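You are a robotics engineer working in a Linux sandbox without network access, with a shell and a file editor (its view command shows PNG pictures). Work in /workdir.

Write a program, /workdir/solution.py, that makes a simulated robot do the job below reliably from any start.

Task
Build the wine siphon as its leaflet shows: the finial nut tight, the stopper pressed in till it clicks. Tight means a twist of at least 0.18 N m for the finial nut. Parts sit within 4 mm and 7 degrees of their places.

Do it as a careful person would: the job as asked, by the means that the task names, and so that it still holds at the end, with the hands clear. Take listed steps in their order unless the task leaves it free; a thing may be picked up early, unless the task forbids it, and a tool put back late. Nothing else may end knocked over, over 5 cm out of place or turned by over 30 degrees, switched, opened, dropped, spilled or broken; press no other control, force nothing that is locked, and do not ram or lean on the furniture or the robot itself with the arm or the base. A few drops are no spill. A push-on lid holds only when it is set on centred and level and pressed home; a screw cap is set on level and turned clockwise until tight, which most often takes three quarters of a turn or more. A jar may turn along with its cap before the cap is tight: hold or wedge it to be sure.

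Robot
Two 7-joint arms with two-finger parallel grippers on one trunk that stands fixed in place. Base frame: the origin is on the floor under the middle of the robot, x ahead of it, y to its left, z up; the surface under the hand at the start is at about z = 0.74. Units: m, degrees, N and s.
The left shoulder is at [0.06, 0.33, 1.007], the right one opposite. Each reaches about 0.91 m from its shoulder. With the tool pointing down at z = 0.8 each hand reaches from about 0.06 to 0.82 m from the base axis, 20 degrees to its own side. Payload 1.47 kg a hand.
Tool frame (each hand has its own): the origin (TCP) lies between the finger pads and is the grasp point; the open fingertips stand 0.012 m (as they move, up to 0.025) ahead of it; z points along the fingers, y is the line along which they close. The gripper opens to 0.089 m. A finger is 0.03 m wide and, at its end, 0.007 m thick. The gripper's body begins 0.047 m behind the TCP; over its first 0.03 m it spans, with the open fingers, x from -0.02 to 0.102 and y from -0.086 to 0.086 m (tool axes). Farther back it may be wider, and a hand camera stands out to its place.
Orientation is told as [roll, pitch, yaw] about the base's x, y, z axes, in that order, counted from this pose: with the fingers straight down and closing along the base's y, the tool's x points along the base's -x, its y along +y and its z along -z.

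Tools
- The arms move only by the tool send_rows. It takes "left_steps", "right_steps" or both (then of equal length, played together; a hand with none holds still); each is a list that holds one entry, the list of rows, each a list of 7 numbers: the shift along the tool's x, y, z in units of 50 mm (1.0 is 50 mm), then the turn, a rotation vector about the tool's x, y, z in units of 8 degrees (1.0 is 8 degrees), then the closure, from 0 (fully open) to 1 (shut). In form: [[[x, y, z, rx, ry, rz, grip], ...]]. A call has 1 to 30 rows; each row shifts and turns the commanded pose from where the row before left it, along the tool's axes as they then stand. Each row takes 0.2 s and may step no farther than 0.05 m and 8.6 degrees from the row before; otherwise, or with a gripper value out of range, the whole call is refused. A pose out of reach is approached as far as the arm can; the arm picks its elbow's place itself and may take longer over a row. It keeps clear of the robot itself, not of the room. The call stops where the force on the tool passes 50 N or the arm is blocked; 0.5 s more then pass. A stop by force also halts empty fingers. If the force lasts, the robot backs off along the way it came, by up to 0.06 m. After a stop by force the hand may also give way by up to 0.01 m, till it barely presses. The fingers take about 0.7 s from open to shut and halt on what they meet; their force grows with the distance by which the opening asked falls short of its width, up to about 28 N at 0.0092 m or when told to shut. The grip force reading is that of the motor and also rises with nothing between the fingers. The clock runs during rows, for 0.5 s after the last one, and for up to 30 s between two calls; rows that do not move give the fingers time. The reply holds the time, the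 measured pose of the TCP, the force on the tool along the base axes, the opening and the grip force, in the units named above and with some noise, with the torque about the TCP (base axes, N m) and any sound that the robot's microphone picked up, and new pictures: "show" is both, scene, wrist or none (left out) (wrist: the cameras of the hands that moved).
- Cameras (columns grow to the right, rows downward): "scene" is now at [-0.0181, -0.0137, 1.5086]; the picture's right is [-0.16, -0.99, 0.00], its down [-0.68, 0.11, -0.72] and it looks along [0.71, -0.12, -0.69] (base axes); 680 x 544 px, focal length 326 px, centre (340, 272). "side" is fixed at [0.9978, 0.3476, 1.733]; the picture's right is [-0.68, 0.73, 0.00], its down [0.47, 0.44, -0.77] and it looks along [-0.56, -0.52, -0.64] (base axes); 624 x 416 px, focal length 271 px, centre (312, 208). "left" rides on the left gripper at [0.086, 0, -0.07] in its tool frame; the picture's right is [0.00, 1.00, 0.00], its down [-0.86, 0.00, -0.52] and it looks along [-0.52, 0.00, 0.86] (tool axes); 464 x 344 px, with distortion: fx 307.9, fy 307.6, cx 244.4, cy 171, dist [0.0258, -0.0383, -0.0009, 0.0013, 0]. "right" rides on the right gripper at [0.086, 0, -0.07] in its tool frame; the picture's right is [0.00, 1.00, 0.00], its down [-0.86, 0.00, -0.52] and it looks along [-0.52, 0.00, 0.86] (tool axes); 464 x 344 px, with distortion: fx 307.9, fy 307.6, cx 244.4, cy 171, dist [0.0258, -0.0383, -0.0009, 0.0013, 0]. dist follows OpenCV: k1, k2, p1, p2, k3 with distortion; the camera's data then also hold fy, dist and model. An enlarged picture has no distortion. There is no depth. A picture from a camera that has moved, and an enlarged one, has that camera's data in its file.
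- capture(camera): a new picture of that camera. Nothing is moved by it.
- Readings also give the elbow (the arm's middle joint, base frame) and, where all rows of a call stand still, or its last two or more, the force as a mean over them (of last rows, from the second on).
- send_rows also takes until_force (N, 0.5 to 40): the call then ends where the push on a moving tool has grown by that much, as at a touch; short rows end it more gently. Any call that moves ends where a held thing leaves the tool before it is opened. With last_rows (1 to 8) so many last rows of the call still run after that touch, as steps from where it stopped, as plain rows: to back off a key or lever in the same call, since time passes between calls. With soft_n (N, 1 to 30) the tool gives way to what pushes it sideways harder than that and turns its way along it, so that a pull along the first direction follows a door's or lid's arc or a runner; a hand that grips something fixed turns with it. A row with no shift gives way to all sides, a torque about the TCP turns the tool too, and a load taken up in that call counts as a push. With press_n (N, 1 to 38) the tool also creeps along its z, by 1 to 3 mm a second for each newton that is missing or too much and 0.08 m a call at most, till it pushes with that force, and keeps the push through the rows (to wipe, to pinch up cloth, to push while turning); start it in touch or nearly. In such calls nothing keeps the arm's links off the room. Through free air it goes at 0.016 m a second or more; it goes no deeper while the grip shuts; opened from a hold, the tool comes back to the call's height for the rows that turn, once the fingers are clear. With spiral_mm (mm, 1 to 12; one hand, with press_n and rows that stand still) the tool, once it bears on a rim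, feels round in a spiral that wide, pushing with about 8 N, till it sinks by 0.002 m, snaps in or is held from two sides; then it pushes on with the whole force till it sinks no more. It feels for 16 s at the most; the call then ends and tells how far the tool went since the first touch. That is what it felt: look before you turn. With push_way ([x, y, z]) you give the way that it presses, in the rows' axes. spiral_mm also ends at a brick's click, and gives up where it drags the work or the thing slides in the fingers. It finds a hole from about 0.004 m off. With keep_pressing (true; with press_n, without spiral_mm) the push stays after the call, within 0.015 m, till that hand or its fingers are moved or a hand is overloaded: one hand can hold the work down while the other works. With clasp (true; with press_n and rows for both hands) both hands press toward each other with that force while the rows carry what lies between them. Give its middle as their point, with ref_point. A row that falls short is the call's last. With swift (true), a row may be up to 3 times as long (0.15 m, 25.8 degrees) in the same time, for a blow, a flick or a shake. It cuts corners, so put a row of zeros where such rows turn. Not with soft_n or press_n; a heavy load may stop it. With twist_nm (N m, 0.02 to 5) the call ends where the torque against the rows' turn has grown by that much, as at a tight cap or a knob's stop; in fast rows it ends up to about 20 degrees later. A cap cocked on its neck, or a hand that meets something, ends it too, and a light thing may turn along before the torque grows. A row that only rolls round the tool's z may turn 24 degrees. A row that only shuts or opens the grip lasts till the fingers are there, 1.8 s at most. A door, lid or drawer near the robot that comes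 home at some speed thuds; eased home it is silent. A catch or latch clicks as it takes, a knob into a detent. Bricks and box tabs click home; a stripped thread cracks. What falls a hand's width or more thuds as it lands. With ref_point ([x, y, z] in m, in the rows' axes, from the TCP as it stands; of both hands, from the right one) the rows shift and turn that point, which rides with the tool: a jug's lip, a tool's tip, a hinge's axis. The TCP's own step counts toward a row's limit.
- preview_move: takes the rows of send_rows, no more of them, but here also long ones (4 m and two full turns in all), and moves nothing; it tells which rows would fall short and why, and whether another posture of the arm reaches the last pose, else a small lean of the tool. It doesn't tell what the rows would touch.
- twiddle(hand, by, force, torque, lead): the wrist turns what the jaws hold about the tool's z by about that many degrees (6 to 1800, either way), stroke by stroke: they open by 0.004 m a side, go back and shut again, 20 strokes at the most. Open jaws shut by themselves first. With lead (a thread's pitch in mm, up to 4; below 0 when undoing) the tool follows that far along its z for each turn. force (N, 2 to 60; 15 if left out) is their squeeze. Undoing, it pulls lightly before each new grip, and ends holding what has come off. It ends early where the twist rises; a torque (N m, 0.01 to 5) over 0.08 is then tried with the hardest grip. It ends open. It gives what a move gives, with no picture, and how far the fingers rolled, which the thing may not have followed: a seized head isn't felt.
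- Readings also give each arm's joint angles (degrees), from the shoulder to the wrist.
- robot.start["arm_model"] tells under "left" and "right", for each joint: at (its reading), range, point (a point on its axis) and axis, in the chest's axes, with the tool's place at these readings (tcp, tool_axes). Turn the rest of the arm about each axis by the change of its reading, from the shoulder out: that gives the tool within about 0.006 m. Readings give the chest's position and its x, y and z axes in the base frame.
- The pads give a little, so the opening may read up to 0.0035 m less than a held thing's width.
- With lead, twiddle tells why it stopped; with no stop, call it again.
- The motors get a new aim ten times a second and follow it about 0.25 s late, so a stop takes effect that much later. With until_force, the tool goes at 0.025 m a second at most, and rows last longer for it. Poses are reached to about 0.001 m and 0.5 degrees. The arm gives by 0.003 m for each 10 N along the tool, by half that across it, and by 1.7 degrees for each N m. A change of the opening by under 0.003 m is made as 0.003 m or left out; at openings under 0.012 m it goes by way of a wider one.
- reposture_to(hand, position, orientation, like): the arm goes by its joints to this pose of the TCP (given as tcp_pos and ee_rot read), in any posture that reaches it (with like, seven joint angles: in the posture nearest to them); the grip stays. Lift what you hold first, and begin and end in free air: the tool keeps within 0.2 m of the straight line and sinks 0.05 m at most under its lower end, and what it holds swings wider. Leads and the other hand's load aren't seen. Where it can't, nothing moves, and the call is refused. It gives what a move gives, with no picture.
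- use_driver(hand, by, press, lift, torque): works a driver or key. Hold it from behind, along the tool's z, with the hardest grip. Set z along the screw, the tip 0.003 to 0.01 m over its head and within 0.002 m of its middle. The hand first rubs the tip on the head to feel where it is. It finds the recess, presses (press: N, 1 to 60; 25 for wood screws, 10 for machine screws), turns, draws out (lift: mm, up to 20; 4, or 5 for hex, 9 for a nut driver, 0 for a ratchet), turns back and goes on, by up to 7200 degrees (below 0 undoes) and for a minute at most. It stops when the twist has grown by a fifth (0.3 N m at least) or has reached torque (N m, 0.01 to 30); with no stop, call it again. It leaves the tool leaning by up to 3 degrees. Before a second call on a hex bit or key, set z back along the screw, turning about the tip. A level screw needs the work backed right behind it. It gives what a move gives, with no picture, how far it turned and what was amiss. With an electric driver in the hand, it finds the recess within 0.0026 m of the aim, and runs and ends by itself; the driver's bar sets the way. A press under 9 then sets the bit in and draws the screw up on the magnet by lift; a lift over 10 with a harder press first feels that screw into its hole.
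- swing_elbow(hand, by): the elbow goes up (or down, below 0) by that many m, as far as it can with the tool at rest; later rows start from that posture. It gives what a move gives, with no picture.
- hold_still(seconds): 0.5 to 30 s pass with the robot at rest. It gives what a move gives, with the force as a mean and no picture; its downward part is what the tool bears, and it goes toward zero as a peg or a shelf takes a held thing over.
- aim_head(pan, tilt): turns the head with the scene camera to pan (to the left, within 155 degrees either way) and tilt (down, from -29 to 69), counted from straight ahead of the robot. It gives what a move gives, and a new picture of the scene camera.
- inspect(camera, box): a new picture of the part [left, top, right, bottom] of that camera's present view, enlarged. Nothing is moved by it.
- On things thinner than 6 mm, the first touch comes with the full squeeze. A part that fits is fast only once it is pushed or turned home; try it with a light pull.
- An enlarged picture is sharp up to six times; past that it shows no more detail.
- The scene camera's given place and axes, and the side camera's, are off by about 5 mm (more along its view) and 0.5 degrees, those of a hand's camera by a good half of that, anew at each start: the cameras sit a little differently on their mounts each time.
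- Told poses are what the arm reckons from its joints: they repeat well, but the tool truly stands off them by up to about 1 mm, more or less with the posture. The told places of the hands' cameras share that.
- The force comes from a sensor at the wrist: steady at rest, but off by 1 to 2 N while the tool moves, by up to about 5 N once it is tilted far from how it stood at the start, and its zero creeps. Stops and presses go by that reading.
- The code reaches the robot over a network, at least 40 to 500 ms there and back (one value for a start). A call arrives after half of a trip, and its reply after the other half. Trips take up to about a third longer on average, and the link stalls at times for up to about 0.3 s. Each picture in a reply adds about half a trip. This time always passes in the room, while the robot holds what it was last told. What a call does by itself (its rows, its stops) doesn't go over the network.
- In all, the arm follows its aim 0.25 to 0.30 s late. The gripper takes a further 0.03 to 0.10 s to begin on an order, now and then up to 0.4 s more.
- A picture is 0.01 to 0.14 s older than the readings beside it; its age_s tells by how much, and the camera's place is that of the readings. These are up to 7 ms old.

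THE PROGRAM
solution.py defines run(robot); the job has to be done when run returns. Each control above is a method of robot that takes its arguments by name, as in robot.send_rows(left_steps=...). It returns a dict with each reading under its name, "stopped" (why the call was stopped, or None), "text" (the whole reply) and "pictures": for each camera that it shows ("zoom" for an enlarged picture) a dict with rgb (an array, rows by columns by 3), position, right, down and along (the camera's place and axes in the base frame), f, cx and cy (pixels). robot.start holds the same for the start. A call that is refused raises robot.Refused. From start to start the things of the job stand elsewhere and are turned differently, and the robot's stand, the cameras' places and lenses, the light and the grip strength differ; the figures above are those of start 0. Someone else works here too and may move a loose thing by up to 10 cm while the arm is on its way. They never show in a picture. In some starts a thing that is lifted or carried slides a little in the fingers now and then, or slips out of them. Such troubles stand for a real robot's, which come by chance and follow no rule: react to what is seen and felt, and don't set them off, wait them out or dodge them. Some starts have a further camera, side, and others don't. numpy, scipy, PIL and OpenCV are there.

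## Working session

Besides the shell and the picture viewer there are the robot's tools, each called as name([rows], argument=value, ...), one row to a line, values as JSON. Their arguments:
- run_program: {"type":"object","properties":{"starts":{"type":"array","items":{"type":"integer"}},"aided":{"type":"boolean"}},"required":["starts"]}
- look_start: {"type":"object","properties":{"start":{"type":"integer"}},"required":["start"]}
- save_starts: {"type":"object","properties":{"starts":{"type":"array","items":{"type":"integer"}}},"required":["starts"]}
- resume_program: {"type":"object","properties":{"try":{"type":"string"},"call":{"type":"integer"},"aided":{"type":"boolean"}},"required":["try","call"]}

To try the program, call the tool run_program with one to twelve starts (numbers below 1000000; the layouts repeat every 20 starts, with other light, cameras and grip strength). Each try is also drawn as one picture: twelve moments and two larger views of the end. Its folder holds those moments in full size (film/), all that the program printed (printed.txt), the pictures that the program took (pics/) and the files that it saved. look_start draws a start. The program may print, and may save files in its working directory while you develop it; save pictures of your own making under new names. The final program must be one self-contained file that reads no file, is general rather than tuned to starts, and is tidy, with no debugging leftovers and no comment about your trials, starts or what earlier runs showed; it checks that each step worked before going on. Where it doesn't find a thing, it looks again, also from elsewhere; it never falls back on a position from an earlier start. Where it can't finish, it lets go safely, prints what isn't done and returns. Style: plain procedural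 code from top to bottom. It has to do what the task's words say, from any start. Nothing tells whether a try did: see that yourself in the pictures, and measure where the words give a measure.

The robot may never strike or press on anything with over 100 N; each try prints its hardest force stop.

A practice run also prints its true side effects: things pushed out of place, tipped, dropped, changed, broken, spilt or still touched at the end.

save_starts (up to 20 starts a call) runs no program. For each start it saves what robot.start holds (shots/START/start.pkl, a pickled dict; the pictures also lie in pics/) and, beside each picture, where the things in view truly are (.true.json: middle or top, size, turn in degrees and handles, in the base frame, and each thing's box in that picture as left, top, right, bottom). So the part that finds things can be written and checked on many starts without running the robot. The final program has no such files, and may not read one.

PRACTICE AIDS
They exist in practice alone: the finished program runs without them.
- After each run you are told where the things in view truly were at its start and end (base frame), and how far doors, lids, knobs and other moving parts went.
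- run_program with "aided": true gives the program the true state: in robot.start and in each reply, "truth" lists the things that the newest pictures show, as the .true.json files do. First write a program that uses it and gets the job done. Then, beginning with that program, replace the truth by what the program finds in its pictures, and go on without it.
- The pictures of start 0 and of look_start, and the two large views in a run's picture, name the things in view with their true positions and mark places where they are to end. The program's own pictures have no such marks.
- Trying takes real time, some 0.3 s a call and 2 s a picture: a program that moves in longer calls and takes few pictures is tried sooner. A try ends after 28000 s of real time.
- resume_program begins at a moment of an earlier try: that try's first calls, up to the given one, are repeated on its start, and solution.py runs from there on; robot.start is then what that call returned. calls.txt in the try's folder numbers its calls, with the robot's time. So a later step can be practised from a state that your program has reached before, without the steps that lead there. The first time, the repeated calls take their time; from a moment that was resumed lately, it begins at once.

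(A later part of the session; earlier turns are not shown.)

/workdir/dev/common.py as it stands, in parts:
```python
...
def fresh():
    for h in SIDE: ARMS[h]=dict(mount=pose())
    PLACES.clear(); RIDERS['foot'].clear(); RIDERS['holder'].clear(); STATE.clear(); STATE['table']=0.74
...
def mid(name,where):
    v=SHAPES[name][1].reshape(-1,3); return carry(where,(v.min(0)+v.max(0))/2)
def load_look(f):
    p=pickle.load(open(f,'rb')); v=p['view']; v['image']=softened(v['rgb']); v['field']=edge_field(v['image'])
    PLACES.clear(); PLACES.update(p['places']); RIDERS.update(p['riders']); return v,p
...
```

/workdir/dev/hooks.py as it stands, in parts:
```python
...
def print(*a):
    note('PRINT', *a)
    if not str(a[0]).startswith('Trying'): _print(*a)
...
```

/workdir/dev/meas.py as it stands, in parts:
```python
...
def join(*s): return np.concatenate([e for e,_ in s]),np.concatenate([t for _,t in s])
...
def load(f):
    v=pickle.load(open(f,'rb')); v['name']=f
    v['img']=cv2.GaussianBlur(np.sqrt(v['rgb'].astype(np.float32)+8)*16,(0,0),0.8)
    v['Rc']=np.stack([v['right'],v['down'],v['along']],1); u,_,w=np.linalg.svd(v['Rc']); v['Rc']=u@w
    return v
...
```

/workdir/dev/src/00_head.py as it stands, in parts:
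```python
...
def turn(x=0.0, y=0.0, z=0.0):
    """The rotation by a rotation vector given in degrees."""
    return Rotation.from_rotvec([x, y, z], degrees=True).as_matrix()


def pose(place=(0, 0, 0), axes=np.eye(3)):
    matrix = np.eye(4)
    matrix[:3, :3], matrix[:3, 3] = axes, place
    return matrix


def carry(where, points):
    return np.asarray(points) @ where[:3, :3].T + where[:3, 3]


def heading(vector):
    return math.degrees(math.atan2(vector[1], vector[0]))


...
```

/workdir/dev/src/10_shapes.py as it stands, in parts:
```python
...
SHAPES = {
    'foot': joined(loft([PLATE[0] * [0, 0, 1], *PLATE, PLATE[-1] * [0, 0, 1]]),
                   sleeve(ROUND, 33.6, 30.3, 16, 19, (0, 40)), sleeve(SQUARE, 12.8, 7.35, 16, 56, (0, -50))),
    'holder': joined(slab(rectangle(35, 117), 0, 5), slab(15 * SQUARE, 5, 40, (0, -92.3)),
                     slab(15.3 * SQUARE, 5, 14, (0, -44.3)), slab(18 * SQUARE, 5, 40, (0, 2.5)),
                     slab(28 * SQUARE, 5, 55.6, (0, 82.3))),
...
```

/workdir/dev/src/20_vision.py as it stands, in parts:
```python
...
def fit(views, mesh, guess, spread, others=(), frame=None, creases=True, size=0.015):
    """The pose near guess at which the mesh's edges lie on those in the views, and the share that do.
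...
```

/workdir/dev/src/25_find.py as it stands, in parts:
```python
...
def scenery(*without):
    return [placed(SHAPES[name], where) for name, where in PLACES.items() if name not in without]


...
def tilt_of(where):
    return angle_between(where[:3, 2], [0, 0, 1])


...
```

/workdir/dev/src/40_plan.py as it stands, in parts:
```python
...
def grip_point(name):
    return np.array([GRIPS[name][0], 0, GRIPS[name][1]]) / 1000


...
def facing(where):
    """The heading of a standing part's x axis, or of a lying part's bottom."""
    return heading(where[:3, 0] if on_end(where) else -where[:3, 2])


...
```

View /tmp/a.png

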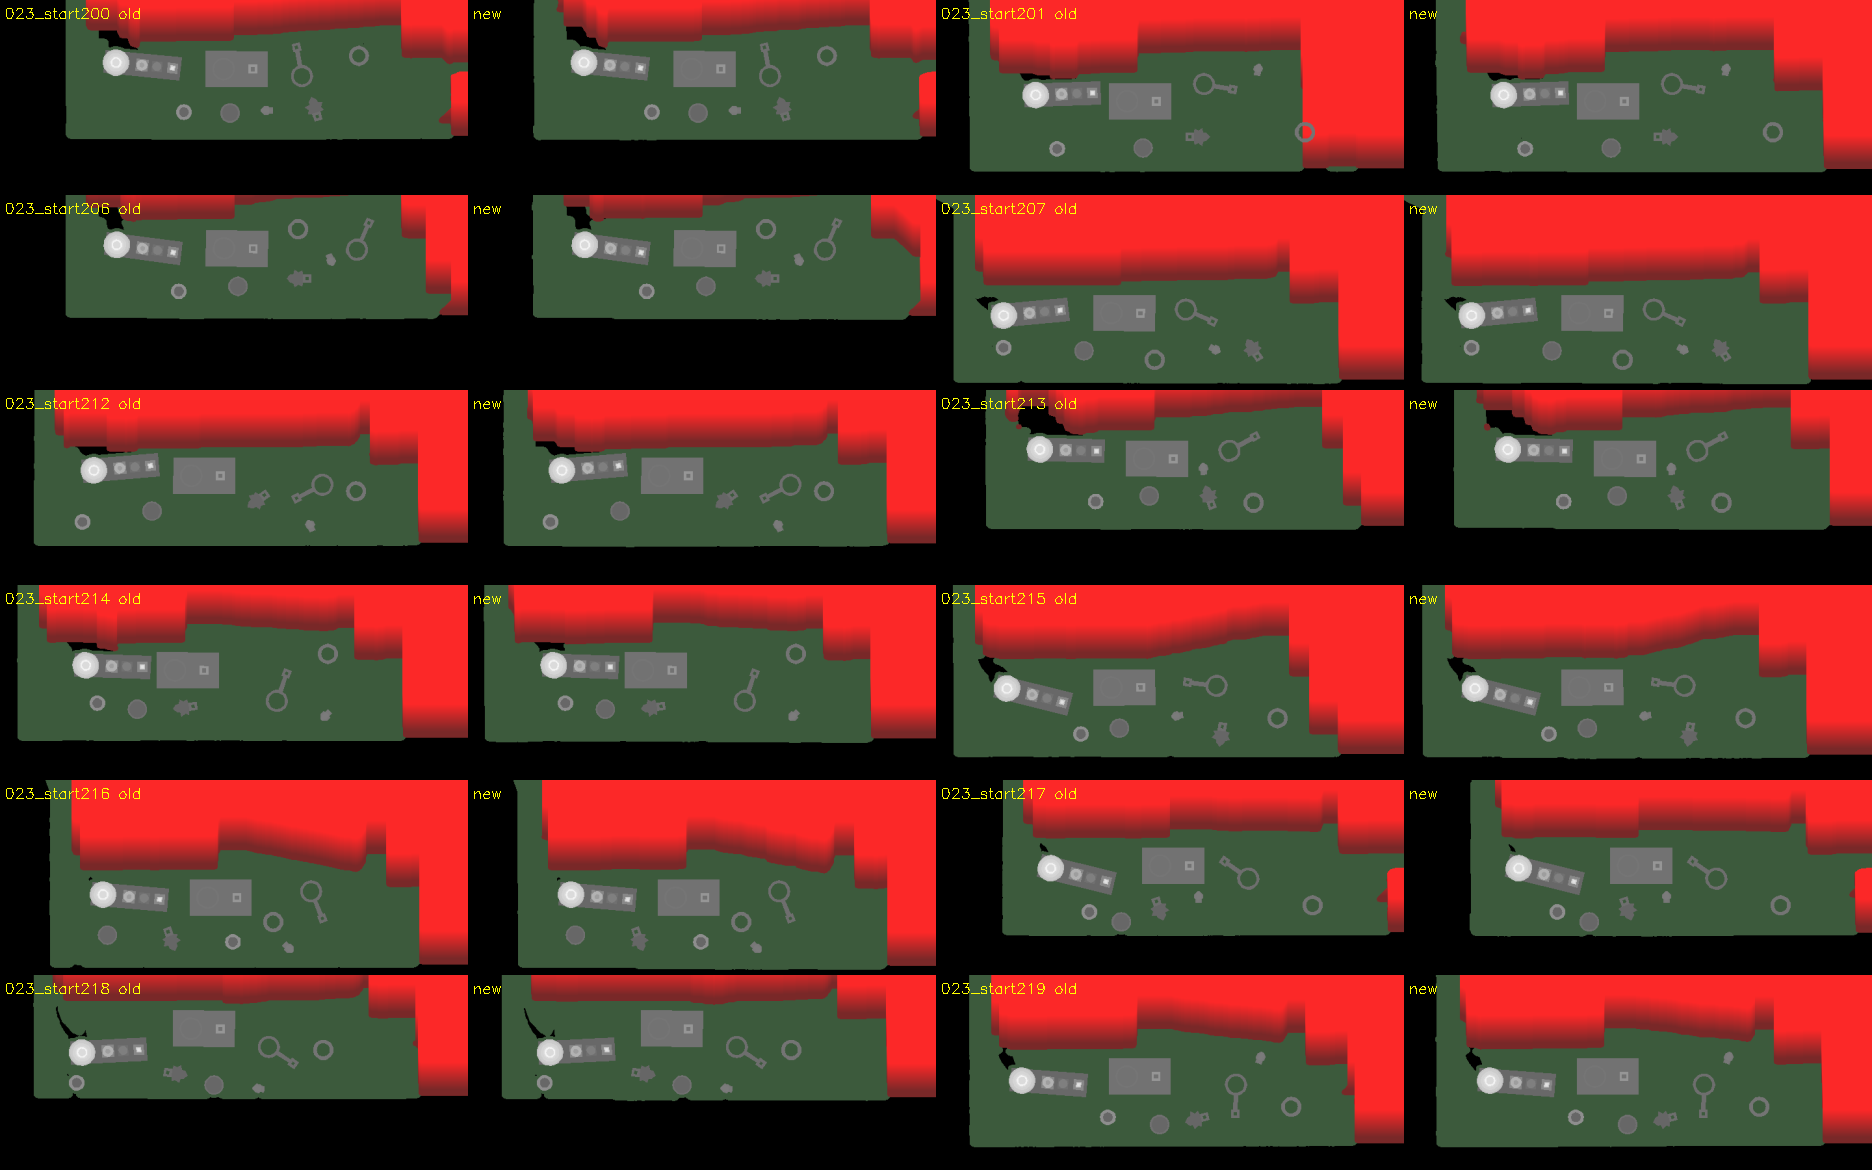

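```bash
cd /workdir/dev; cat > t_axis.py <<'E'
exec(open('/workdir/dev/common.py').read())
for d in sorted(glob.glob('/workdir/runs/02[13]*')):
    row=[]; last=None; t0=None
    fs=sorted(glob.glob(d+'/v*.pkl'))[8:]
    for f,g in zip(fs,fs[1:]):
        p=pickle.load(open(f,'rb')); q=pickle.load(open(g,'rb'))
        if not p['holds'] or 'foot' not in p['truth']: continue
        t=p['truth']['foot']; 
        if t0 is None: t0=t
        ax=np.array(t['centre'][:2])+0.04*np.array([-math.sin(math.radians(facing(p['places']['foot']))),math.cos(math.radians(facing(p['places']['foot'])))])
        e=(carry(q['places']['foot'],[0,0.04,0])[:2]-ax)*1000
        if np.linalg.norm(p['view']['tool'][:2,3]-ax)>0.13: continue
        row.append(f"{p['holds'][:2]}{e[0]:+.1f},{e[1]:+.1f}")
    print(d[-3:],'moved',((np.array(t['centre'])-t0['centre'])*1000)[:2],t0.get('turn'),t.get('turn'),' '.join(row[-24:]))
E
python3 t_axis.py
```

```text
120 moved [0. 0.] None None ar-1.8,-3.3 ar-1.7,-3.2 ar-1.5,-0.1 ar-1.7,+0.4 le-0.6,-0.6 le-1.3,-0.6 nu-1.7,-0.2 nu-1.1,-0.3 nu-1.0,-0.3 nu-1.0,-0.3 nu-1.1,-0.3 nu-1.1,-0.3 co-0.3,-1.1 co-0.5,-1.5 co-0.2,-1.3 fl-1.5,-0.4 fl-1.7,-0.4 fl-1.4,-0.3 tu-1.3,-0.3 tu-1.3,-0.3 tu+0.1,-0.3 st-1.5,-1.0 st-1.3,-0.9 st-1.1,-1.0
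121 moved [0. 0.] None None di-0.2,-0.0 di-0.2,-0.1 cu-0.5,-0.7 cu-0.3,-0.6 po-0.2,+0.1 po-0.2,+0.2 ar-0.2,-1.2 ar-0.1,-1.1 le-0.2,-0.2 le-0.2,-0.1 nu+0.4,-0.0 nu+0.4,+0.0 co+0.3,-0.1 co+0.5,-0.0 co+0.3,+0.3 fl-0.1,+0.4 fl-0.2,+0.2 fl+0.0,+0.2 tu-0.5,+0.8 tu-0.1,+0.8 tu+0.2,+0.5
122 moved [0. 0.] None None cu-0.4,+1.4 po-0.9,+1.2 po-0.8,+1.1 ar-0.7,+1.0 ar-0.8,+0.8 ar-0.7,+0.8 ar-0.7,+0.7 le-0.8,+0.6 le-0.8,+0.7 le-0.8,+0.7 le-0.7,+0.8 le-0.8,+0.8 le-0.7,+0.7 nu-1.2,+1.0 nu-0.8,+1.1 co-1.0,+0.2 co-0.8,+0.3 co-0.6,+0.4 fl-0.8,+1.8 fl-0.8,+1.9 fl-0.3,+1.5 tu+0.6,+1.9 tu+0.8,+2.1 tu-0.1,+1.8
123 moved [0. 0.] None None di-0.9,+0.4 di-0.7,+0.3 cu-0.3,+0.3 cu+0.1,+0.1 po+0.8,+0.4 po+0.8,+0.3 ar+1.1,+0.5 ar+0.7,+0.3 le+0.6,-0.7 le+0.7,-0.7 nu+0.3,+0.8 nu+0.4,+0.8 co+0.1,+0.0 co+0.1,-0.1 co+0.3,-0.2 fl-1.2,+0.2 fl-1.0,+0.6 fl-0.9,+0.4 tu-0.5,+1.0 tu-0.3,+0.7 tu+0.1,+0.8
124 moved [0. 0.] None None di-0.3,+0.3 di-0.4,+0.3 cu-0.6,+0.4 cu-0.4,+0.3 po+0.1,-0.4 po+0.3,-0.4 ar+0.3,-0.3 ar+0.2,-0.3 le+0.7,-0.8 le+0.6,-0.7 nu+0.6,+0.0 nu+0.5,+0.0 co+0.7,-0.1 co+0.2,-0.0 co+0.3,+0.2
125 moved [0. 0.] None None di-0.5,+1.0 di-0.6,+1.0 cu-1.4,+1.4 cu-1.3,+1.4 po-2.7,+1.4 po-2.7,+1.3 ar-0.7,+1.3 ar-0.7,+1.1 le-0.9,+1.3 le-1.0,+1.4 nu-0.8,+2.0 nu-0.8,+1.8 co-1.0,+0.8 co-1.3,+0.7 co-1.4,+0.7 fl-1.4,+0.7 fl-1.4,+0.7 fl+1.2,+0.8 tu-0.7,+2.0 tu-1.3,+1.8 tu-0.2,+1.2
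126 moved [0. 0.] None None di-0.2,+0.3 di+0.2,+0.3 cu-0.4,+0.4 cu-0.3,+0.3 po-0.2,-0.3 po-0.2,-0.4 ar-0.4,+0.1 ar-0.3,+0.2 le-0.6,-0.0 le-0.3,-0.1 nu-0.1,+0.1 nu-0.2,+0.3 co-1.8,-0.5 co+0.6,-0.9 co-0.2,-0.3 fl-0.2,-0.3 fl-0.2,-0.3 fl-0.3,+0.2 tu+0.2,+0.2 tu-1.5,+0.2 tu-1.2,-0.2 st-1.1,-0.5 st-0.8,-0.7 st-0.7,-2.0
127 moved [-1. -1.] None None di+0.5,+0.6 di+0.5,+0.5 cu+0.6,+0.7 cu+0.4,+0.5
128 moved [0. 0.] None None di+0.3,+0.3 di+0.5,+0.3 cu+0.5,+0.1 cu+0.3,-0.1 po+0.0,+0.2 po-0.1,+0.2 ar-0.3,+0.8 ar-0.1,+0.6 le-0.2,+0.6 le-0.2,+0.8 nu-0.3,+0.5 nu-0.1,+0.3 co+0.0,-0.4 co+0.2,-0.4 co+0.1,-0.1 fl+0.1,+0.4 fl+0.1,+0.5 fl-0.2,+0.4 tu-0.2,+0.4 tu-0.2,+0.4 tu+0.3,+0.5 st+1.9,+0.0 st+2.2,+0.2 st+2.2,+0.1
129 moved [0. 0.] None None di+1.0,+0.1 di+1.0,+0.2 cu+0.4,+0.2 cu+0.4,-0.0
130 moved [0. 0.] None None di-1.3,-0.2 di-1.2,-0.1 cu-1.3,-0.2 cu-1.4,-0.3
131 moved [0. 0.] None None po-0.7,+1.6 po-0.5,+1.4 ar-0.5,+1.6 ar-0.3,+1.2 le-0.4,+0.8 le-0.2,+0.8 nu-1.2,+1.2 nu-1.0,+1.3 nu-1.1,+1.2 nu-1.0,+1.2 nu-1.1,+1.3 nu-0.9,+1.1 co-1.0,+0.3 co-0.8,+0.3 co-0.6,+0.2 fl-0.5,-0.0 fl-0.4,+0.1 fl-0.4,+0.1 tu-0.9,+0.4 tu-0.6,+0.5 tu-0.7,+0.4 st-0.3,-0.3 st-0.0,-0.1 st+0.0,-0.3
200 moved [0. 0.] None None di-0.3,+0.1 di-0.1,+0.1 cu-0.2,+0.5 cu-0.2,+0.2 po-0.2,+0.2
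201 moved [0. 0.] None None di+1.5,+1.5 di+1.6,+1.4 cu+2.0,+1.7 cu+1.8,+1.7 po+0.9,+3.4 po+1.0,+3.4 ar-0.1,+0.2 ar-0.3,+0.1 le+2.2,+1.5 le+2.2,+1.6 nu+0.3,+0.5 nu+0.1,+0.4
206 moved [0. 0.] None None di-0.9,+0.3 di-0.4,+0.3 cu-1.7,+0.4 cu-1.4,+0.3 po-0.2,+0.8 po-0.2,+0.5 ar-0.5,-0.5 ar-0.5,-0.5 le-0.7,+1.9 le-0.5,+1.6 nu-0.8,+1.4 nu-1.0,+1.5 co-1.5,-0.3 co+0.0,-0.5 co-0.3,-0.2 fl-0.3,-0.2 fl-0.3,-0.2 fl+2.5,+1.7 tu+2.5,+2.2 tu+1.6,+2.0 tu+1.5,+1.0 st+1.5,+1.0 st+1.7,+0.9 st+1.6,+0.4
207 moved [0. 0.] None None di-0.3,-0.0 di-0.2,-0.1 cu-0.2,-0.0 cu-0.2,-0.1 po-0.1,-0.1 po-0.0,+0.1 ar-0.6,+0.7 ar-0.6,+0.2 le+1.3,+0.2 le+1.1,+0.2 nu-1.2,+0.1 nu-0.8,+0.0 co-1.1,-0.7 co-1.2,-0.7 co-1.0,-0.9 fl-0.7,-0.2 fl-0.6,-0.3 fl-0.5,-0.0 tu-0.8,+0.0 tu-0.6,+0.2 tu-0.4,+0.3 st-0.3,+0.3 st-0.3,+0.1 st-0.2,-0.4
212 moved [0. 0.] None None di-0.7,+0.6 di-0.5,+0.7 cu-0.6,+0.1 cu-0.6,+0.2 po-0.2,-0.5 po-0.1,-0.3 ar-0.1,+0.5 ar+0.1,+0.4 le+0.1,+1.1 le+0.2,+1.0 nu-0.2,+1.2 nu-0.6,+0.9 co-0.4,+0.2 co-0.7,+0.0 co-0.6,+0.2 fl-1.6,+0.1 fl-1.6,+0.3 fl-0.9,+0.2 tu-1.2,+0.6 tu-0.7,+0.7 tu-0.8,+0.7 st-0.3,-0.1 st-0.2,+0.1 st+0.1,+0.2
213 moved [0. 0.] None None di-0.2,-0.4 di+0.2,-0.3 cu+0.6,+0.4 cu+0.4,+0.5 po-0.2,+0.4 po-0.1,+0.6 ar-0.3,+0.4 ar-0.3,+0.0 le-0.0,+0.3 le-0.1,+0.3 nu-0.4,+0.5 nu-0.3,+0.5 co-0.2,-0.1 co-0.3,-0.3 co+0.1,-0.6 fl+0.1,-0.6 fl+0.1,-0.6 fl+2.1,+0.6 tu+2.1,+0.6 tu+2.1,+0.6 tu+4.4,+1.3 st+2.1,+1.9 st+1.9,+1.9 st+2.2,+1.7
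214 moved [0. 0.] None None di-0.6,+0.5 di-0.5,+0.5 cu-0.7,+0.4 cu-0.5,+0.3 po-1.0,+0.7 po-0.9,+0.7 ar-0.2,+0.3 ar-0.4,+0.1 le-1.3,+0.2 le-1.0,+0.3 nu-0.7,+0.5 nu-0.3,+0.5 co-0.7,-0.4 co-0.5,-0.5 co-0.3,-0.3 fl-0.8,+0.7 fl-0.1,+1.0 fl-0.2,+1.1 tu-0.3,+1.3 tu-0.0,+1.5 tu+0.1,+0.8 st-0.1,+0.7 st-0.5,+0.5 st-0.5,+0.5
215 moved [0. 0.] None None cu+1.2,+1.2 cu+1.3,+1.2 po+1.4,+1.3 po+1.3,+1.3 ar+0.1,+1.6 ar-0.0,+1.6 le-1.3,+0.5 le-1.1,+0.5 nu-1.7,+1.4 nu-1.4,+1.2 nu-1.4,+1.2 nu-1.1,+1.3 co-0.8,+0.5 co-1.0,+0.4 co-0.6,+0.4 fl+1.0,+1.2 fl+0.9,+1.1 fl+1.2,+0.6 tu+1.2,+0.7 tu+1.5,+1.0 tu+1.6,+1.0 st+1.5,+1.2 st+1.5,+1.1 st+1.5,+0.8
216 moved [0. 0.] None None di-0.0,+0.3 di-0.2,+0.3 cu+0.8,+0.5 cu+0.9,+0.4 po-0.5,+0.3 po-0.5,+0.4 ar+1.4,-0.0 ar+1.3,-0.1 le-0.6,+0.2 le-0.3,+0.1 nu+1.3,+0.4 nu+1.2,+0.1 co+0.9,-0.4 co+1.1,-0.4 co+1.0,-0.2 fl+0.3,+0.7 fl+0.4,+1.0 fl+0.4,+0.9 tu+0.9,+0.8 tu+0.9,+0.6 tu+0.8,+0.6 st+0.7,+0.6 st+0.9,+0.7 st+0.4,+0.2
217 moved [0. 0.] None None di+0.8,-0.3 di+1.0,-0.2 cu+0.8,-0.3 cu+0.7,-0.3 po-1.4,+1.4 po-1.3,+1.4 ar-0.8,-0.2 ar-0.8,-0.3 le+1.2,+0.3 le+1.2,+0.4 nu-1.8,+0.9 nu-1.4,+0.9 co-1.0,+0.4 co-1.3,+0.5 co-1.2,+0.8 fl-0.5,-0.5 fl-0.4,-0.6 fl-0.3,-0.6 tu-0.3,-0.6 tu-0.3,-0.6 tu+0.4,+0.1 st-0.5,+1.0 st-0.6,+1.1 st-0.5,+0.9
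218 moved [0. 0.] None None po-0.5,+1.5 po+0.1,+1.4 ar-0.4,+1.8 ar-0.4,+1.9 le-1.9,+0.9 le-1.7,+0.8 nu-1.2,+1.9 nu-1.5,+1.8 nu-1.6,+1.5 nu-1.4,+1.5 nu-1.6,+1.7 nu-1.4,+1.8 co+0.6,+0.9 co+0.1,+0.8 co-0.3,+0.4 fl+0.1,+1.8 fl-0.7,+2.1 fl-0.3,+1.6 tu-0.3,+1.6 tu-0.3,+1.6 tu-0.3,+1.0 st-3.1,+0.4 st-1.9,+0.5 st-1.0,+0.7
219 moved [0. 0.] None None di-0.3,+0.9 di-0.3,+0.8 cu-0.5,+0.8 cu-0.4,+0.9 po-0.6,+0.3 po-0.4,+0.4 ar-0.1,+0.4 ar+0.2,+0.2 le+0.5,+1.5 le+0.5,+1.4 nu+0.9,+1.1 nu+0.8,+1.0 co+0.6,+1.1 co+0.7,+1.0 co+0.4,+0.5 fl-0.4,+0.8 fl-0.3,+0.6 fl+0.0,+0.8 tu-0.2,+0.8 tu-0.0,+0.9 tu-0.2,+0.9 st-0.6,+1.1 st-0.3,+1.0 st-0.1,+0.8
```

```bash
cd /workdir/runs; grep -B7 -h -H SLID 02[0-3]*/log.txt | grep -v "^--" | grep -E "SLID|refit (flask|tube|nut|post|cup|dish|cork|arm|leaf|stopper)|true err (flask|tube|nut|post|cup|dish|cork|arm|leaf|stopper)" | sed 's/_start/ /; s/log.txt//' | cut -c1-150 | tail -120
```

```text
021 122/- 441.9 L47       true err arm [0.1 1.1 0.9] tilt 1.8 2
021 122/- 444.4 L48 refit arm 0.39 [-0.6  0.3 -0.3] [-1.3  0.   0.7]
021 122/- 444.4 L48       true err arm [-1.3  0.6  5.3] tilt 0.5 5
021 122/- 444.4 L48 refit arm 0.8 [ 0.5  0.3 -2.7] [-6.3  0.   0.5]
021 122/- 444.4 L48       true err arm [-0.2  0.4  1.2] tilt 4.5 5
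021 122/: 444.4 L48 SLID arm
021 122/- 463.6 L49 refit arm 0.51 [ 0.1  0.4 -0.3] [-1.8  0.  -0.8]
021 122/- 463.6 L49       true err arm [0.6 1.1 3.4] tilt 1.9 4
021 122/- 463.6 L49 refit arm 0.82 [-0.7 -0.  -1.6] [-4.2 -0.  -0.4]
021 122/- 463.6 L49       true err arm [-0.3  0.6  1.2] tilt 4.2 4
021 122/: 463.6 L49 SLID arm
021 125/- 206.3 L27 refit cup 0.62 [-0.8 -1.7  0. ] [-0.  -0.   0.1]
021 125/- 206.3 L27       true err cup [-1.4 -2.4  3. ] tilt 85.0 85
021 125/- 220.8 L28 refit cup 0.52 [ 0.1  0.2 -0.1] [-0.3 -0.7  0. ]
021 125/- 220.8 L28       true err cup [-2.1  1.7  4. ] tilt 1.0 1
021 125/- 220.8 L28 refit cup 0.62 [ 2.6 -0.8 -4.9] [1.2 2.2 0. ]
021 125/- 220.8 L28       true err cup [-0.5  1.1 -0.7] tilt 2.2 1
021 125/: 220.8 L28 SLID cup
021 127/- 828.4 L72 refit post 0.74 [-0.3 -0.3  0. ] [0. 0. 0.]
021 127/- 828.4 L72       true err post [ 0.  -0.9  2.5] tilt 90.0 90
021 127/- 852.2 L73 refit post 0.61 [-0.1  0.1 -0.1] [-0.6  0.3  0.4]
021 127/- 852.2 L73       true err post [0.  1.  4.9] tilt 89.1 85
021 127/- 852.2 L73 refit post 0.78 [-0.7 -1.4 -2.5] [-3.4  2.   0.1]
021 127/- 852.2 L73       true err post [-0.4 -0.6  1.1] tilt 85.8 85
021 127/: 852.2 L73 SLID post
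021 128/- 126.9 L18 refit nut 0.46 [0.6 1.3 0. ] [0.  0.  0.4]
021 128/- 126.9 L18       true err nut [ 0.  -0.5 -0.8] tilt 89.9 72
021 128/- 142.6 L19 refit nut 0.28 [-0.8 -0.6 -0.1] [-0.3 -0.4  0. ]
021 128/- 142.6 L19       true err nut [-0.8 -0.8 -0. ] tilt 0.7 18
021 128/- 142.6 L19 refit nut 0.74 [ 2.5 -1.9  0.1] [ 5.   4.8 -0.2]
021 128/- 142.6 L19       true err nut [ 2.3 -1.9  0.1] tilt 6.8 18
021 128/: 142.6 L19 SLID nut
021 130/- 146.3 L19 refit nut 0.63 [ 0.5 -1.  -0.3] [ 0. -0.  0.]
021 130/- 146.3 L19       true err nut [ 0.4 -0.3 -1. ] tilt 0.0 0
021 130/- 146.3 L19 refit nut 0.68 [ 0.7 -1.7  1.6] [6.8 2.9 0.3]
021 130/- 146.3 L19       true err nut [ 0.6 -0.7  0.9] tilt 7.4 0
021 130/- 146.3 L19 refit nut 0.77 [ 0.8 -1.7  1.9] [7.  3.5 0.2]
021 130/- 146.3 L19       true err nut [ 0.6 -0.7  1.2] tilt 7.8 0
021 130/: 146.3 L19 SLID nut
023 213/- 298.4 L31 refit cup 0.64 [-0.8 -0.3  0. ] [0. 0. 0.]
023 213/- 298.4 L31       true err cup [-1.5 -1.2  2.7] tilt 0.6 0
023 213/- 314.1 L32 refit cup 0.51 [-0.1 -0.4 -0.4] [ 0.6 -1.4 -0. ]
023 213/- 314.1 L32       true err cup [-0.7 -1.1  2.2] tilt 1.7 1
023 213/- 314.1 L32 refit cup 0.67 [ 1.4  0.6 -3.4] [-0.1 -0.5  0.3]
023 213/- 314.1 L32       true err cup [ 0.6 -0.3 -0.9] tilt 0.7 1
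023 213/: 314.1 L32 SLID cup
023 215/-  72.0 L10 refit nut 0.68 [0.1 0.  0. ] [-0.   0.   0.1]
023 215/-  72.0 L10       true err nut [-0.6  0.9  0.2] tilt 90.0 90
023 215/-  85.5 L11 refit nut 0.6 [ 0.8 -1.9 -0.5] [ 0.4  0.2 -0. ]
023 215/-  85.5 L11       true err nut [ 1.  -1.5  0.6] tilt 0.3 0
023 215/-  85.5 L11 refit nut 0.77 [ 1.2 -2.4  1.3] [ 6.8  3.8 -0.1]
023 215/-  85.5 L11       true err nut [ 1.3 -1.8  2.4] tilt 7.6 0
023 215/:  85.5 L11 SLID nut
023 217/- 114.0 L14 refit nut 0.7 [0.1 0.1 0. ] [ 0.   0.  -0.4]
023 217/- 114.0 L14       true err nut [-0.8  0.4 -0.8] tilt 90.0 90
023 217/- 128.5 L15 refit nut 0.55 [ 0.7 -1.1 -0.3] [-0.1  0.   0. ]
023 217/- 128.5 L15       true err nut [-0.2 -0.9  0.2] tilt 0.4 0
023 217/- 128.5 L15 refit nut 0.73 [ 1.2 -1.9  1.9] [ 5.8  4.3 -0.1]
023 217/- 128.5 L15       true err nut [ 0.2 -1.4  2.4] tilt 6.9 0
023 217/: 128.5 L15 SLID nut
023 218/- 392.9 L42 refit leaf 0.74 [0.2 0.1 0. ] [0.  0.  0.1]
023 218/- 392.9 L42       true err leaf [-0.7  0.1  0. ] tilt 0.0 0
023 218/- 412.8 L43 refit leaf 0.54 [-0.9 -0.1 -1. ] [ 0.2 -0.3 -0.5]
023 218/- 412.8 L43       true err leaf [-1.2 -0.5  2.8] tilt 0.1 5
023 218/- 412.8 L43 refit leaf 0.76 [-0.5 -0.1 -2.6] [ 0.8  4.9 -0.1]
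023 218/- 412.8 L43       true err leaf [-0.9 -0.4  1. ] tilt 5.3 5
023 218/: 412.8 L43 SLID leaf
```

```bash
cd /workdir/dev; cat > t_held.py <<'E'
exec(open('/workdir/dev/common.py').read())
from multiprocessing import Pool
def job(d):
    out=[]; taken=None; prev=None
    for f in sorted(glob.glob(d+'/v*.pkl'))[8:]:
        p=pickle.load(open(f,'rb')); name=p['holds']
        if not name: taken=None; continue
        if taken is None or name!=prev: taken=np.linalg.inv(p['view']['tool'])@p['places'][name]
        prev=name
        if name not in p['truth']: continue
        fresh(); v,p=load_look(f); t=p['truth'][name]; g=v['tool']@taken
        if np.linalg.norm(mid(name,g)-t['centre'])>0.05: continue
        others=[m[1] for m in scenery(name)]; pt=carry(g,grip_point(name)); T=v['tool'][:3,:3]; G=turn(z=heading(T[:,1])-90)
        res=[]
        for spread,axes in (((0.4,0.3,0.4,0.5,1,0.5),T),((2,0.5,4,1.5,7,1.5),T),((3,0.5,8,1.5,16,1.5),T),((0.7,0.3,4,0.7,1.5,0.7),G),((0.7,0.3,4,1,7,1),G),((1,0.3,10,1.5,16,1.5),G)):
            w,s=fit([v],SHAPES[name],g,spread,others,pose(pt,axes))
            res.append((s,*((mid(name,w)-t['centre'])@G*1000),tilt_of(w)-t['tilt']))
        out.append((d[-12:],f[-7:-4],name,np.array(res),np.r_[(mid(name,g)-t['centre'])@G*1000,tilt_of(g)-t['tilt']]))
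    return out
if __name__=='__main__':
    ds=[d for d in sorted(glob.glob('/workdir/runs/02[013]*')+glob.glob('/workdir/runs/019*')) if os.path.exists(d+'/v009.pkl') and pickle.load(open(d+'/v009.pkl','rb'))['truth']]
    print(len(ds))
    with Pool(2) as P: R=sum(P.map(job,ds,1),[])
    pickle.dump(R,open('/tmp/held.pkl','wb')); print(len(R))
E
time OMP_NUM_THREADS=1 python3 t_held.py
```

```text
48
772
real	3m19.348s
user	6m16.587s
sys	0m5.073s
```

```bash
cd /workdir/dev; cat > t_held2.py <<'E'
import pickle,numpy as np
np.set_printoptions(suppress=True,precision=1,linewidth=200)
R=pickle.load(open('/tmp/held.pkl','rb'))
def pick(res,order,gain,thr=0.75):
    k=0
    for j in order:
        if res[k,0]<thr and res[j,0]>res[k,0]+gain: k=j
    return res[k]
for name in ['dish','cup','post','arm','leaf','nut','cork','flask','tube','stopper']:
    S=[r for r in R if r[2]==name]; print(name,len(S))
    for lab,f in (('dead',lambda r:np.r_[0,r[4]]),('narrow',lambda r:r[3][0]),('old',lambda r:pick(r[3],(1,2),0.1)),('new45',lambda r:pick(r[3],(4,5),0.1)),('new345',lambda r:pick(r[3],(3,4,5),0.1)),('new345 .07',lambda r:pick(r[3],(3,4,5),0.07,0.8)),('g3',lambda r:r[3][3])):
        E=np.array([f(r) for r in S])[:,1:]; print(f'   {lab:10s} mean',E.mean(0),'sd',E.std(0),'max',abs(E).max(0))
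E
python3 t_held2.py
```

```text
dish 70
   dead       mean [ 0.   0.  -0.   0.2] sd [0.6 0.5 0.3 0.2] max [1.6 1.5 0.9 0.7]
   narrow     mean [0.2 0.1 0.1 0.2] sd [0.6 0.5 0.4 0.2] max [2.  1.4 1.  0.7]
   old        mean [0.2 0.1 0.1 0.2] sd [0.6 0.5 0.4 0.2] max [2.  1.4 1.  0.7]
   new45      mean [0.2 0.1 0.1 0.2] sd [0.6 0.5 0.4 0.2] max [2.  1.4 1.  0.7]
   new345     mean [0.2 0.1 0.1 0.2] sd [0.6 0.5 0.4 0.2] max [2.  1.4 1.  0.7]
   new345 .07 mean [0.2 0.1 0.1 0.2] sd [0.6 0.5 0.4 0.2] max [2.  1.4 1.  0.7]
   g3         mean [0.1 0.1 0.2 0.2] sd [0.6 0.5 0.5 0.2] max [1.5 1.4 1.4 0.7]
cup 71
   dead       mean [ 0.5  0.  -0.   0.1] sd [0.9 0.5 1.1 0.4] max [2.9 1.2 4.5 1.7]
   narrow     mean [0.8 0.  0.1 0.1] sd [0.9 0.4 1.  0.6] max [3.1 1.3 4.3 1.7]
   old        mean [ 0.8  0.  -0.1  0.1] sd [0.8 0.4 0.6 0.6] max [2.6 1.3 2.  1.7]
   new45      mean [ 0.7  0.  -0.   0.1] sd [0.8 0.4 0.7 0.6] max [2.6 1.3 2.  1.7]
   new345     mean [ 0.7  0.  -0.   0.1] sd [0.8 0.4 0.7 0.6] max [2.6 1.3 2.  1.7]
   new345 .07 mean [ 0.7  0.  -0.   0.1] sd [0.8 0.4 0.7 0.6] max [2.6 1.3 2.  1.7]
   g3         mean [ 0.7  0.  -0.   0.1] sd [0.8 0.4 0.7 0.6] max [3.1 1.4 2.  1.8]
post 68
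   dead       mean [ 0.9 -0.1  0.7 -0.3] sd [3.4 0.5 5.  3.2] max [27.9  1.1 41.3 25.9]
   narrow     mean [ 1.1 -0.   0.9 -0.2] sd [3.4 0.6 5.  3.1] max [27.8  1.7 41.4 25.3]
   old        mean [ 1.  -0.1  0.8 -0. ] sd [2.  0.6 4.3 1.1] max [16.3  1.7 35.4  8.1]
   new45      mean [ 1.  -0.1  0.9 -0. ] sd [2.5 0.6 5.3 1.1] max [20.1  1.7 43.9  7.9]
   new345     mean [ 1.  -0.1  0.9  0. ] sd [2.5 0.6 5.3 1.1] max [20.1  1.7 43.9  7.9]
   new345 .07 mean [ 1.  -0.1  0.9  0. ] sd [2.5 0.6 5.3 1.1] max [20.1  1.7 43.9  7.9]
   g3         mean [ 1.  -0.   1.  -0.2] sd [3.4 0.6 4.6 3.2] max [27.8  1.7 38.2 25.8]
arm 66
   dead       mean [-0.1 -0.   0.4  0.3] sd [0.5 0.4 1.9 1.4] max [ 1.2  1.1  9.9 10.5]
   narrow     mean [0.  0.  0.6 0.2] sd [0.5 0.5 1.8 1.5] max [ 1.1  1.3  9.9 10.2]
   old        mean [-0.   0.   0.3  0.1] sd [0.5 0.5 0.7 0.5] max [1.1 1.3 2.6 1.8]
   new45      mean [-0.   0.   0.3  0.1] sd [0.5 0.5 0.6 0.5] max [1.1 1.3 2.6 1.8]
   new345     mean [-0.   0.   0.2  0.1] sd [0.5 0.5 0.6 0.7] max [1.1 1.3 2.6 4.1]
   new345 .07 mean [-0.   0.   0.2  0.1] sd [0.5 0.5 0.6 0.7] max [1.1 1.3 2.6 4.1]
   g3         mean [-0.1  0.   0.3  0.2] sd [0.5 0.5 0.7 1.2] max [1.1 1.3 2.4 7.7]
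leaf 64
   dead       mean [  0.1   0.1   0.4 -16.2] sd [ 1.1  0.6  1.  49.3] max [  3.2   1.7   3.9 169.6]
   narrow     mean [  0.2   0.1   0.5 -16.3] sd [ 1.   0.7  0.7 49.4] max [  2.5   1.8   2.8 169.9]
   old        mean [  0.2   0.1   0.5 -16.3] sd [ 1.   0.7  0.6 49.4] max [  2.5   1.8   2.3 169.9]
   new45      mean [  0.2   0.1   0.5 -16.3] sd [ 0.9  0.7  0.6 49.4] max [  2.5   1.8   2.3 169.9]
   new345     mean [  0.2   0.1   0.5 -16.3] sd [ 0.9  0.7  0.6 49.4] max [  2.5   1.8   2.3 169.9]
   new345 .07 mean [  0.2   0.1   0.5 -16.3] sd [ 0.9  0.7  0.6 49.4] max [  2.5   1.8   2.3 169.9]
   g3         mean [  0.1   0.1   0.5 -16.2] sd [ 1.   0.7  0.8 49.4] max [  2.7   1.8   2.3 169.9]
nut 125
   dead       mean [-0.2 -0.1  0.1 -0.1] sd [0.6 0.4 0.5 1.6] max [ 2.2  1.3  1.8 17.8]
   narrow     mean [ 0.2 -0.1  0.2 -0. ] sd [0.7 0.5 0.6 1.6] max [ 2.   1.4  1.6 17.3]
   old        mean [ 0.3 -0.1  0.3  0.6] sd [0.8 0.5 0.7 2.2] max [ 2.9  1.4  2.5 10.8]
   new45      mean [ 0.3 -0.1  0.1  0.5] sd [0.7 0.5 0.7 2.1] max [2.  1.4 3.6 9.6]
   new345     mean [ 0.3 -0.1  0.1  0.4] sd [0.7 0.5 0.7 1.9] max [2.  1.4 3.6 8.9]
   new345 .07 mean [ 0.2 -0.1  0.1  0.7] sd [0.7 0.5 0.8 2.2] max [2.  1.4 3.6 8.9]
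   g3         mean [ 0.1 -0.1 -0.   0. ] sd [0.7 0.5 1.1 1.6] max [ 2.   1.4  4.6 17.4]
cork 84
   dead       mean [ 0.2 -0.1 -0.3 -0. ] sd [0.6 0.4 0.4 0.5] max [1.8 1.1 1.3 0.9]
   narrow     mean [ 0.5 -0.1 -0.   0.1] sd [0.6 0.5 0.4 0.4] max [2.2 1.3 1.  0.8]
   old        mean [ 0.5 -0.1 -0.   0.1] sd [0.6 0.5 0.4 0.4] max [2.2 1.3 1.  0.8]
   new45      mean [ 0.5 -0.1 -0.   0.1] sd [0.6 0.5 0.4 0.4] max [2.2 1.3 1.  0.8]
   new345     mean [ 0.5 -0.1 -0.   0.1] sd [0.6 0.5 0.4 0.4] max [2.2 1.3 1.  0.8]
   new345 .07 mean [ 0.5 -0.1 -0.   0.1] sd [0.6 0.5 0.4 0.4] max [2.2 1.3 1.  0.8]
   g3         mean [ 0.2 -0.1  0.4  0.1] sd [0.6 0.5 0.5 0.4] max [1.7 1.3 1.9 0.8]
flask 80
   dead       mean [ 0.3  0.1 -0.1 -0.1] sd [0.7 0.6 1.3 0.5] max [1.9 1.8 6.3 0.9]
   narrow     mean [0.4 0.1 0.  0.1] sd [0.8 0.6 1.2 0.4] max [2.8 1.6 6.3 1.8]
   old        mean [ 0.4  0.1 -0.1  0.1] sd [0.9 0.6 0.5 0.4] max [3.8 1.6 1.4 1.8]
   new45      mean [ 0.4  0.1 -0.2  0.1] sd [0.8 0.6 0.4 0.4] max [2.8 1.6 1.4 1.8]
   new345     mean [ 0.4  0.1 -0.2  0.1] sd [0.8 0.6 0.4 0.4] max [2.8 1.6 1.4 1.8]
   new345 .07 mean [ 0.4  0.1 -0.2  0.1] sd [0.8 0.6 0.4 0.4] max [2.8 1.6 1.4 1.8]
   g3         mean [ 0.5  0.1 -0.1  0.2] sd [0.9 0.6 0.7 0.5] max [3.3 1.7 4.6 1.9]
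tube 78
   dead       mean [ 0.2  0.  -0.  -0. ] sd [0.6 0.5 0.6 0.5] max [1.5 1.3 2.4 1.4]
   narrow     mean [0.3 0.1 0.  0. ] sd [0.7 0.5 0.5 0.4] max [1.9 1.3 2.4 0.8]
   old        mean [0.3 0.1 0.  0. ] sd [0.7 0.5 0.5 0.4] max [1.9 1.3 2.4 0.8]
   new45      mean [0.3 0.1 0.  0. ] sd [0.7 0.5 0.5 0.4] max [1.9 1.3 2.4 0.8]
   new345     mean [0.3 0.1 0.  0. ] sd [0.7 0.5 0.5 0.4] max [1.9 1.3 2.4 0.8]
   new345 .07 mean [0.3 0.1 0.  0. ] sd [0.7 0.5 0.5 0.4] max [1.9 1.3 2.4 0.8]
   g3         mean [ 0.4  0.  -0.   0.1] sd [0.7 0.5 0.5 0.4] max [2.1 1.3 1.6 1.1]
stopper 66
   dead       mean [ 0.1 -0.   0.1 -0.1] sd [0.7 0.4 0.8 0.5] max [1.6 1.  3.4 1.7]
   narrow     mean [ 0.2  0.   0.  -0. ] sd [0.6 0.5 0.7 0.6] max [1.7 1.2 2.8 1.7]
   old        mean [ 0.2  0.   0.  -0. ] sd [0.6 0.5 0.7 0.6] max [1.7 1.2 2.8 1.7]
   new45      mean [ 0.2  0.   0.  -0. ] sd [0.6 0.5 0.7 0.6] max [1.7 1.2 2.8 1.7]
   new345     mean [ 0.2  0.   0.  -0. ] sd [0.6 0.5 0.7 0.6] max [1.7 1.2 2.8 1.7]
   new345 .07 mean [0.2 0.  0.  0. ] sd [0.6 0.5 0.7 0.8] max [1.7 1.2 2.8 3.9]
   g3         mean [ 0.4  0.  -0.8  0.2] sd [0.6 0.5 1.5 0.7] max [1.9 1.2 6.  2.8]
```

```bash
cd /workdir/dev; python3 - <<'E'
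import pickle,numpy as np
np.set_printoptions(suppress=True,precision=2,linewidth=200)
R=pickle.load(open('/tmp/held.pkl','rb'))
for r in R:
    if r[2]=='leaf' and abs(r[4][3])>20: print(r[:3],r[4],r[3][0])
    if r[2]=='post' and abs(r[4][:3]).max()>4: print(r[:3],r[4],r[3])
    if r[2]=='nut' and r[3][1:,0].max()>r[3][0,0]+0.1 and r[3][0,0]<0.75: print(r[:3],r[4],'\n',r[3][[0,3,4,5]])
E
```

```text
('/019_start61', '015', 'nut') [-0.08 -0.81 -0.75  0.06] 
 [[ 0.56  1.11 -0.56 -1.04  0.56]
 [ 0.63  0.81 -0.54 -2.57  0.71]
 [ 0.67  0.88 -0.5  -1.04  7.95]
 [ 0.67  1.09 -0.49 -0.34  7.46]]
('/019_start73', '015', 'nut') [-0.39  0.52  0.22  0.2 ] 
 [[ 0.59  0.83  0.51 -0.08  0.03]
 [ 0.59  0.5   0.5  -1.66  0.23]
 [ 0.76  0.97  0.62  0.08  6.38]
 [ 0.68  0.97  0.52  1.02  7.75]]
('/019_start89', '011', 'nut') [-0.34  0.1  -0.3   0.1 ] 
 [[ 0.45  1.1  -0.32 -0.64  0.32]
 [ 0.58  1.17  0.32 -1.93  0.42]
 [ 0.6   0.3   0.28 -1.81  9.63]
 [ 0.61  0.27  0.22  0.56 16.99]]
('021_start122', '067', 'leaf') [   2.69   -0.      2.57 -168.88] [   0.57    2.28   -0.53    2.24 -168.51]
('021_start122', '068', 'leaf') [   3.22    0.49    2.61 -169.56] [   0.55    2.48    0.03    2.06 -169.92]
('021_start122', '069', 'leaf') [   2.91   -0.38    2.21 -169.53] [   0.56    2.34   -0.8     1.75 -169.79]
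('021_start122', '070', 'leaf') [   3.11    0.02    2.81 -169.53] [   0.54    2.49   -0.57    2.29 -169.71]
('021_start122', '071', 'leaf') [   2.92    0.22    2.61 -169.53] [   0.56    2.28   -0.29    2.09 -169.74]
('021_start122', '072', 'leaf') [   2.82    0.38    2.21 -169.48] [   0.54    2.24   -0.24    1.72 -169.67]
('021_start122', '085', 'nut') [-0.26 -0.22 -0.79  0.13] 
 [[ 0.59  0.33 -0.46 -0.9   0.14]
 [ 0.59  0.31 -0.47 -1.06  0.13]
 [ 0.72  0.66 -0.36  0.51  7.06]
 [ 0.68  0.92 -0.36  1.52  7.1 ]]
('021_start123', '020', 'nut') [0.56 0.01 0.67 0.11] 
 [[ 0.57  2.01  0.08  0.32  0.16]
 [ 0.58  1.7   0.06 -1.33  0.51]
 [ 0.73  1.91  0.18 -0.07  6.69]
 [ 0.67  1.96  0.23  0.8   7.58]]
('021_start127', '019', 'nut') [ 0.77 -0.51  0.06  0.08] 
 [[ 0.61  1.32 -0.61 -0.08  0.45]
 [ 0.62  1.15 -0.59 -0.88  0.68]
 [ 0.75  1.25 -0.69  0.29  6.92]
 [ 0.72  1.06 -0.8   0.68  8.74]]
('021_start127', '073', 'post') [-0.87 -0.11  5.31  4.76] [[ 0.6  -0.85 -0.45  4.97  4.09]
 [ 0.78  0.67 -0.08  1.11  0.76]
 [ 0.77  1.33 -0.07  0.61  0.83]
 [ 0.78 -0.32 -0.1   2.25  0.99]
 [ 0.77 -0.4  -0.09  1.92  0.62]
 [ 0.77 -0.09 -0.09  1.57  0.57]]
('021_start128', '019', 'nut') [  0.12  -0.12   0.02 -17.84] 
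 [[  0.28   0.06  -1.09  -0.05 -17.33]
 [  0.47   1.94   0.24  -4.63 -17.37]
 [  0.72   1.8    0.28  -3.56  -8.89]
 [  0.7    2.1    0.28  -2.68  -9.59]]
('021_start130', '019', 'nut') [-0.72  0.12 -0.72  0.  ] 
 [[ 0.63  0.4   0.31 -1.02  0.11]
 [ 0.62  0.07  0.3  -2.62  0.15]
 [ 0.65 -1.    0.23 -2.8   9.59]
 [ 0.68 -1.08  0.14 -2.88 10.16]]
('023_start200', '033', 'post') [ 27.87   0.48  41.26 -25.86] [[  0.37  27.8    0.09  41.41 -25.35]
 [  0.68  16.29  -0.83  35.37  -8.12]
 [  0.71   8.52   0.02  34.48  -0.98]
 [  0.39  27.84   0.14  38.19 -25.81]
 [  0.62  20.14  -0.68  43.94  -7.92]
 [  0.68  19.21  -0.36  37.83  -4.9 ]]
('023_start212', '011', 'nut') [-0.13 -0.59 -0.32 -0.79] 
 [[ 0.34  0.92 -1.23 -0.64 -0.67]
 [ 0.6   1.68 -0.32 -1.99 -0.33]
 [ 0.61  1.84 -0.23 -0.99  5.29]
 [ 0.67  1.96 -0.31 -0.67  0.83]]
('023_start215', '011', 'nut') [-0.19  0.41  1.04  0.21] 
 [[ 0.6   1.81  0.15  0.56  0.48]
 [ 0.61  1.43  0.14 -1.26  0.8 ]
 [ 0.68  1.02  0.17 -0.81  8.94]
 [ 0.76  1.84  0.28  0.9   7.45]]
('023_start217', '015', 'nut') [-0.61 -0.63  0.53  0.32] 
 [[ 0.54  0.66 -0.56  0.2   0.47]
 [ 0.53  0.32 -0.58 -1.43  0.49]
 [ 0.51  0.34 -0.61 -1.3   0.1 ]
 [ 0.74  1.06 -0.59  1.4   7.09]]
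('023_start219', '015', 'nut') [-0.32 -0.06 -0.47 -0.95] 
 [[ 0.63  0.35 -0.08 -0.61 -0.39]
 [ 0.66  0.23 -0.02 -1.07  0.31]
 [ 0.68  0.38 -0.05 -0.17  5.3 ]
 [ 0.67  0.54 -0.1   0.54  5.43]]
```

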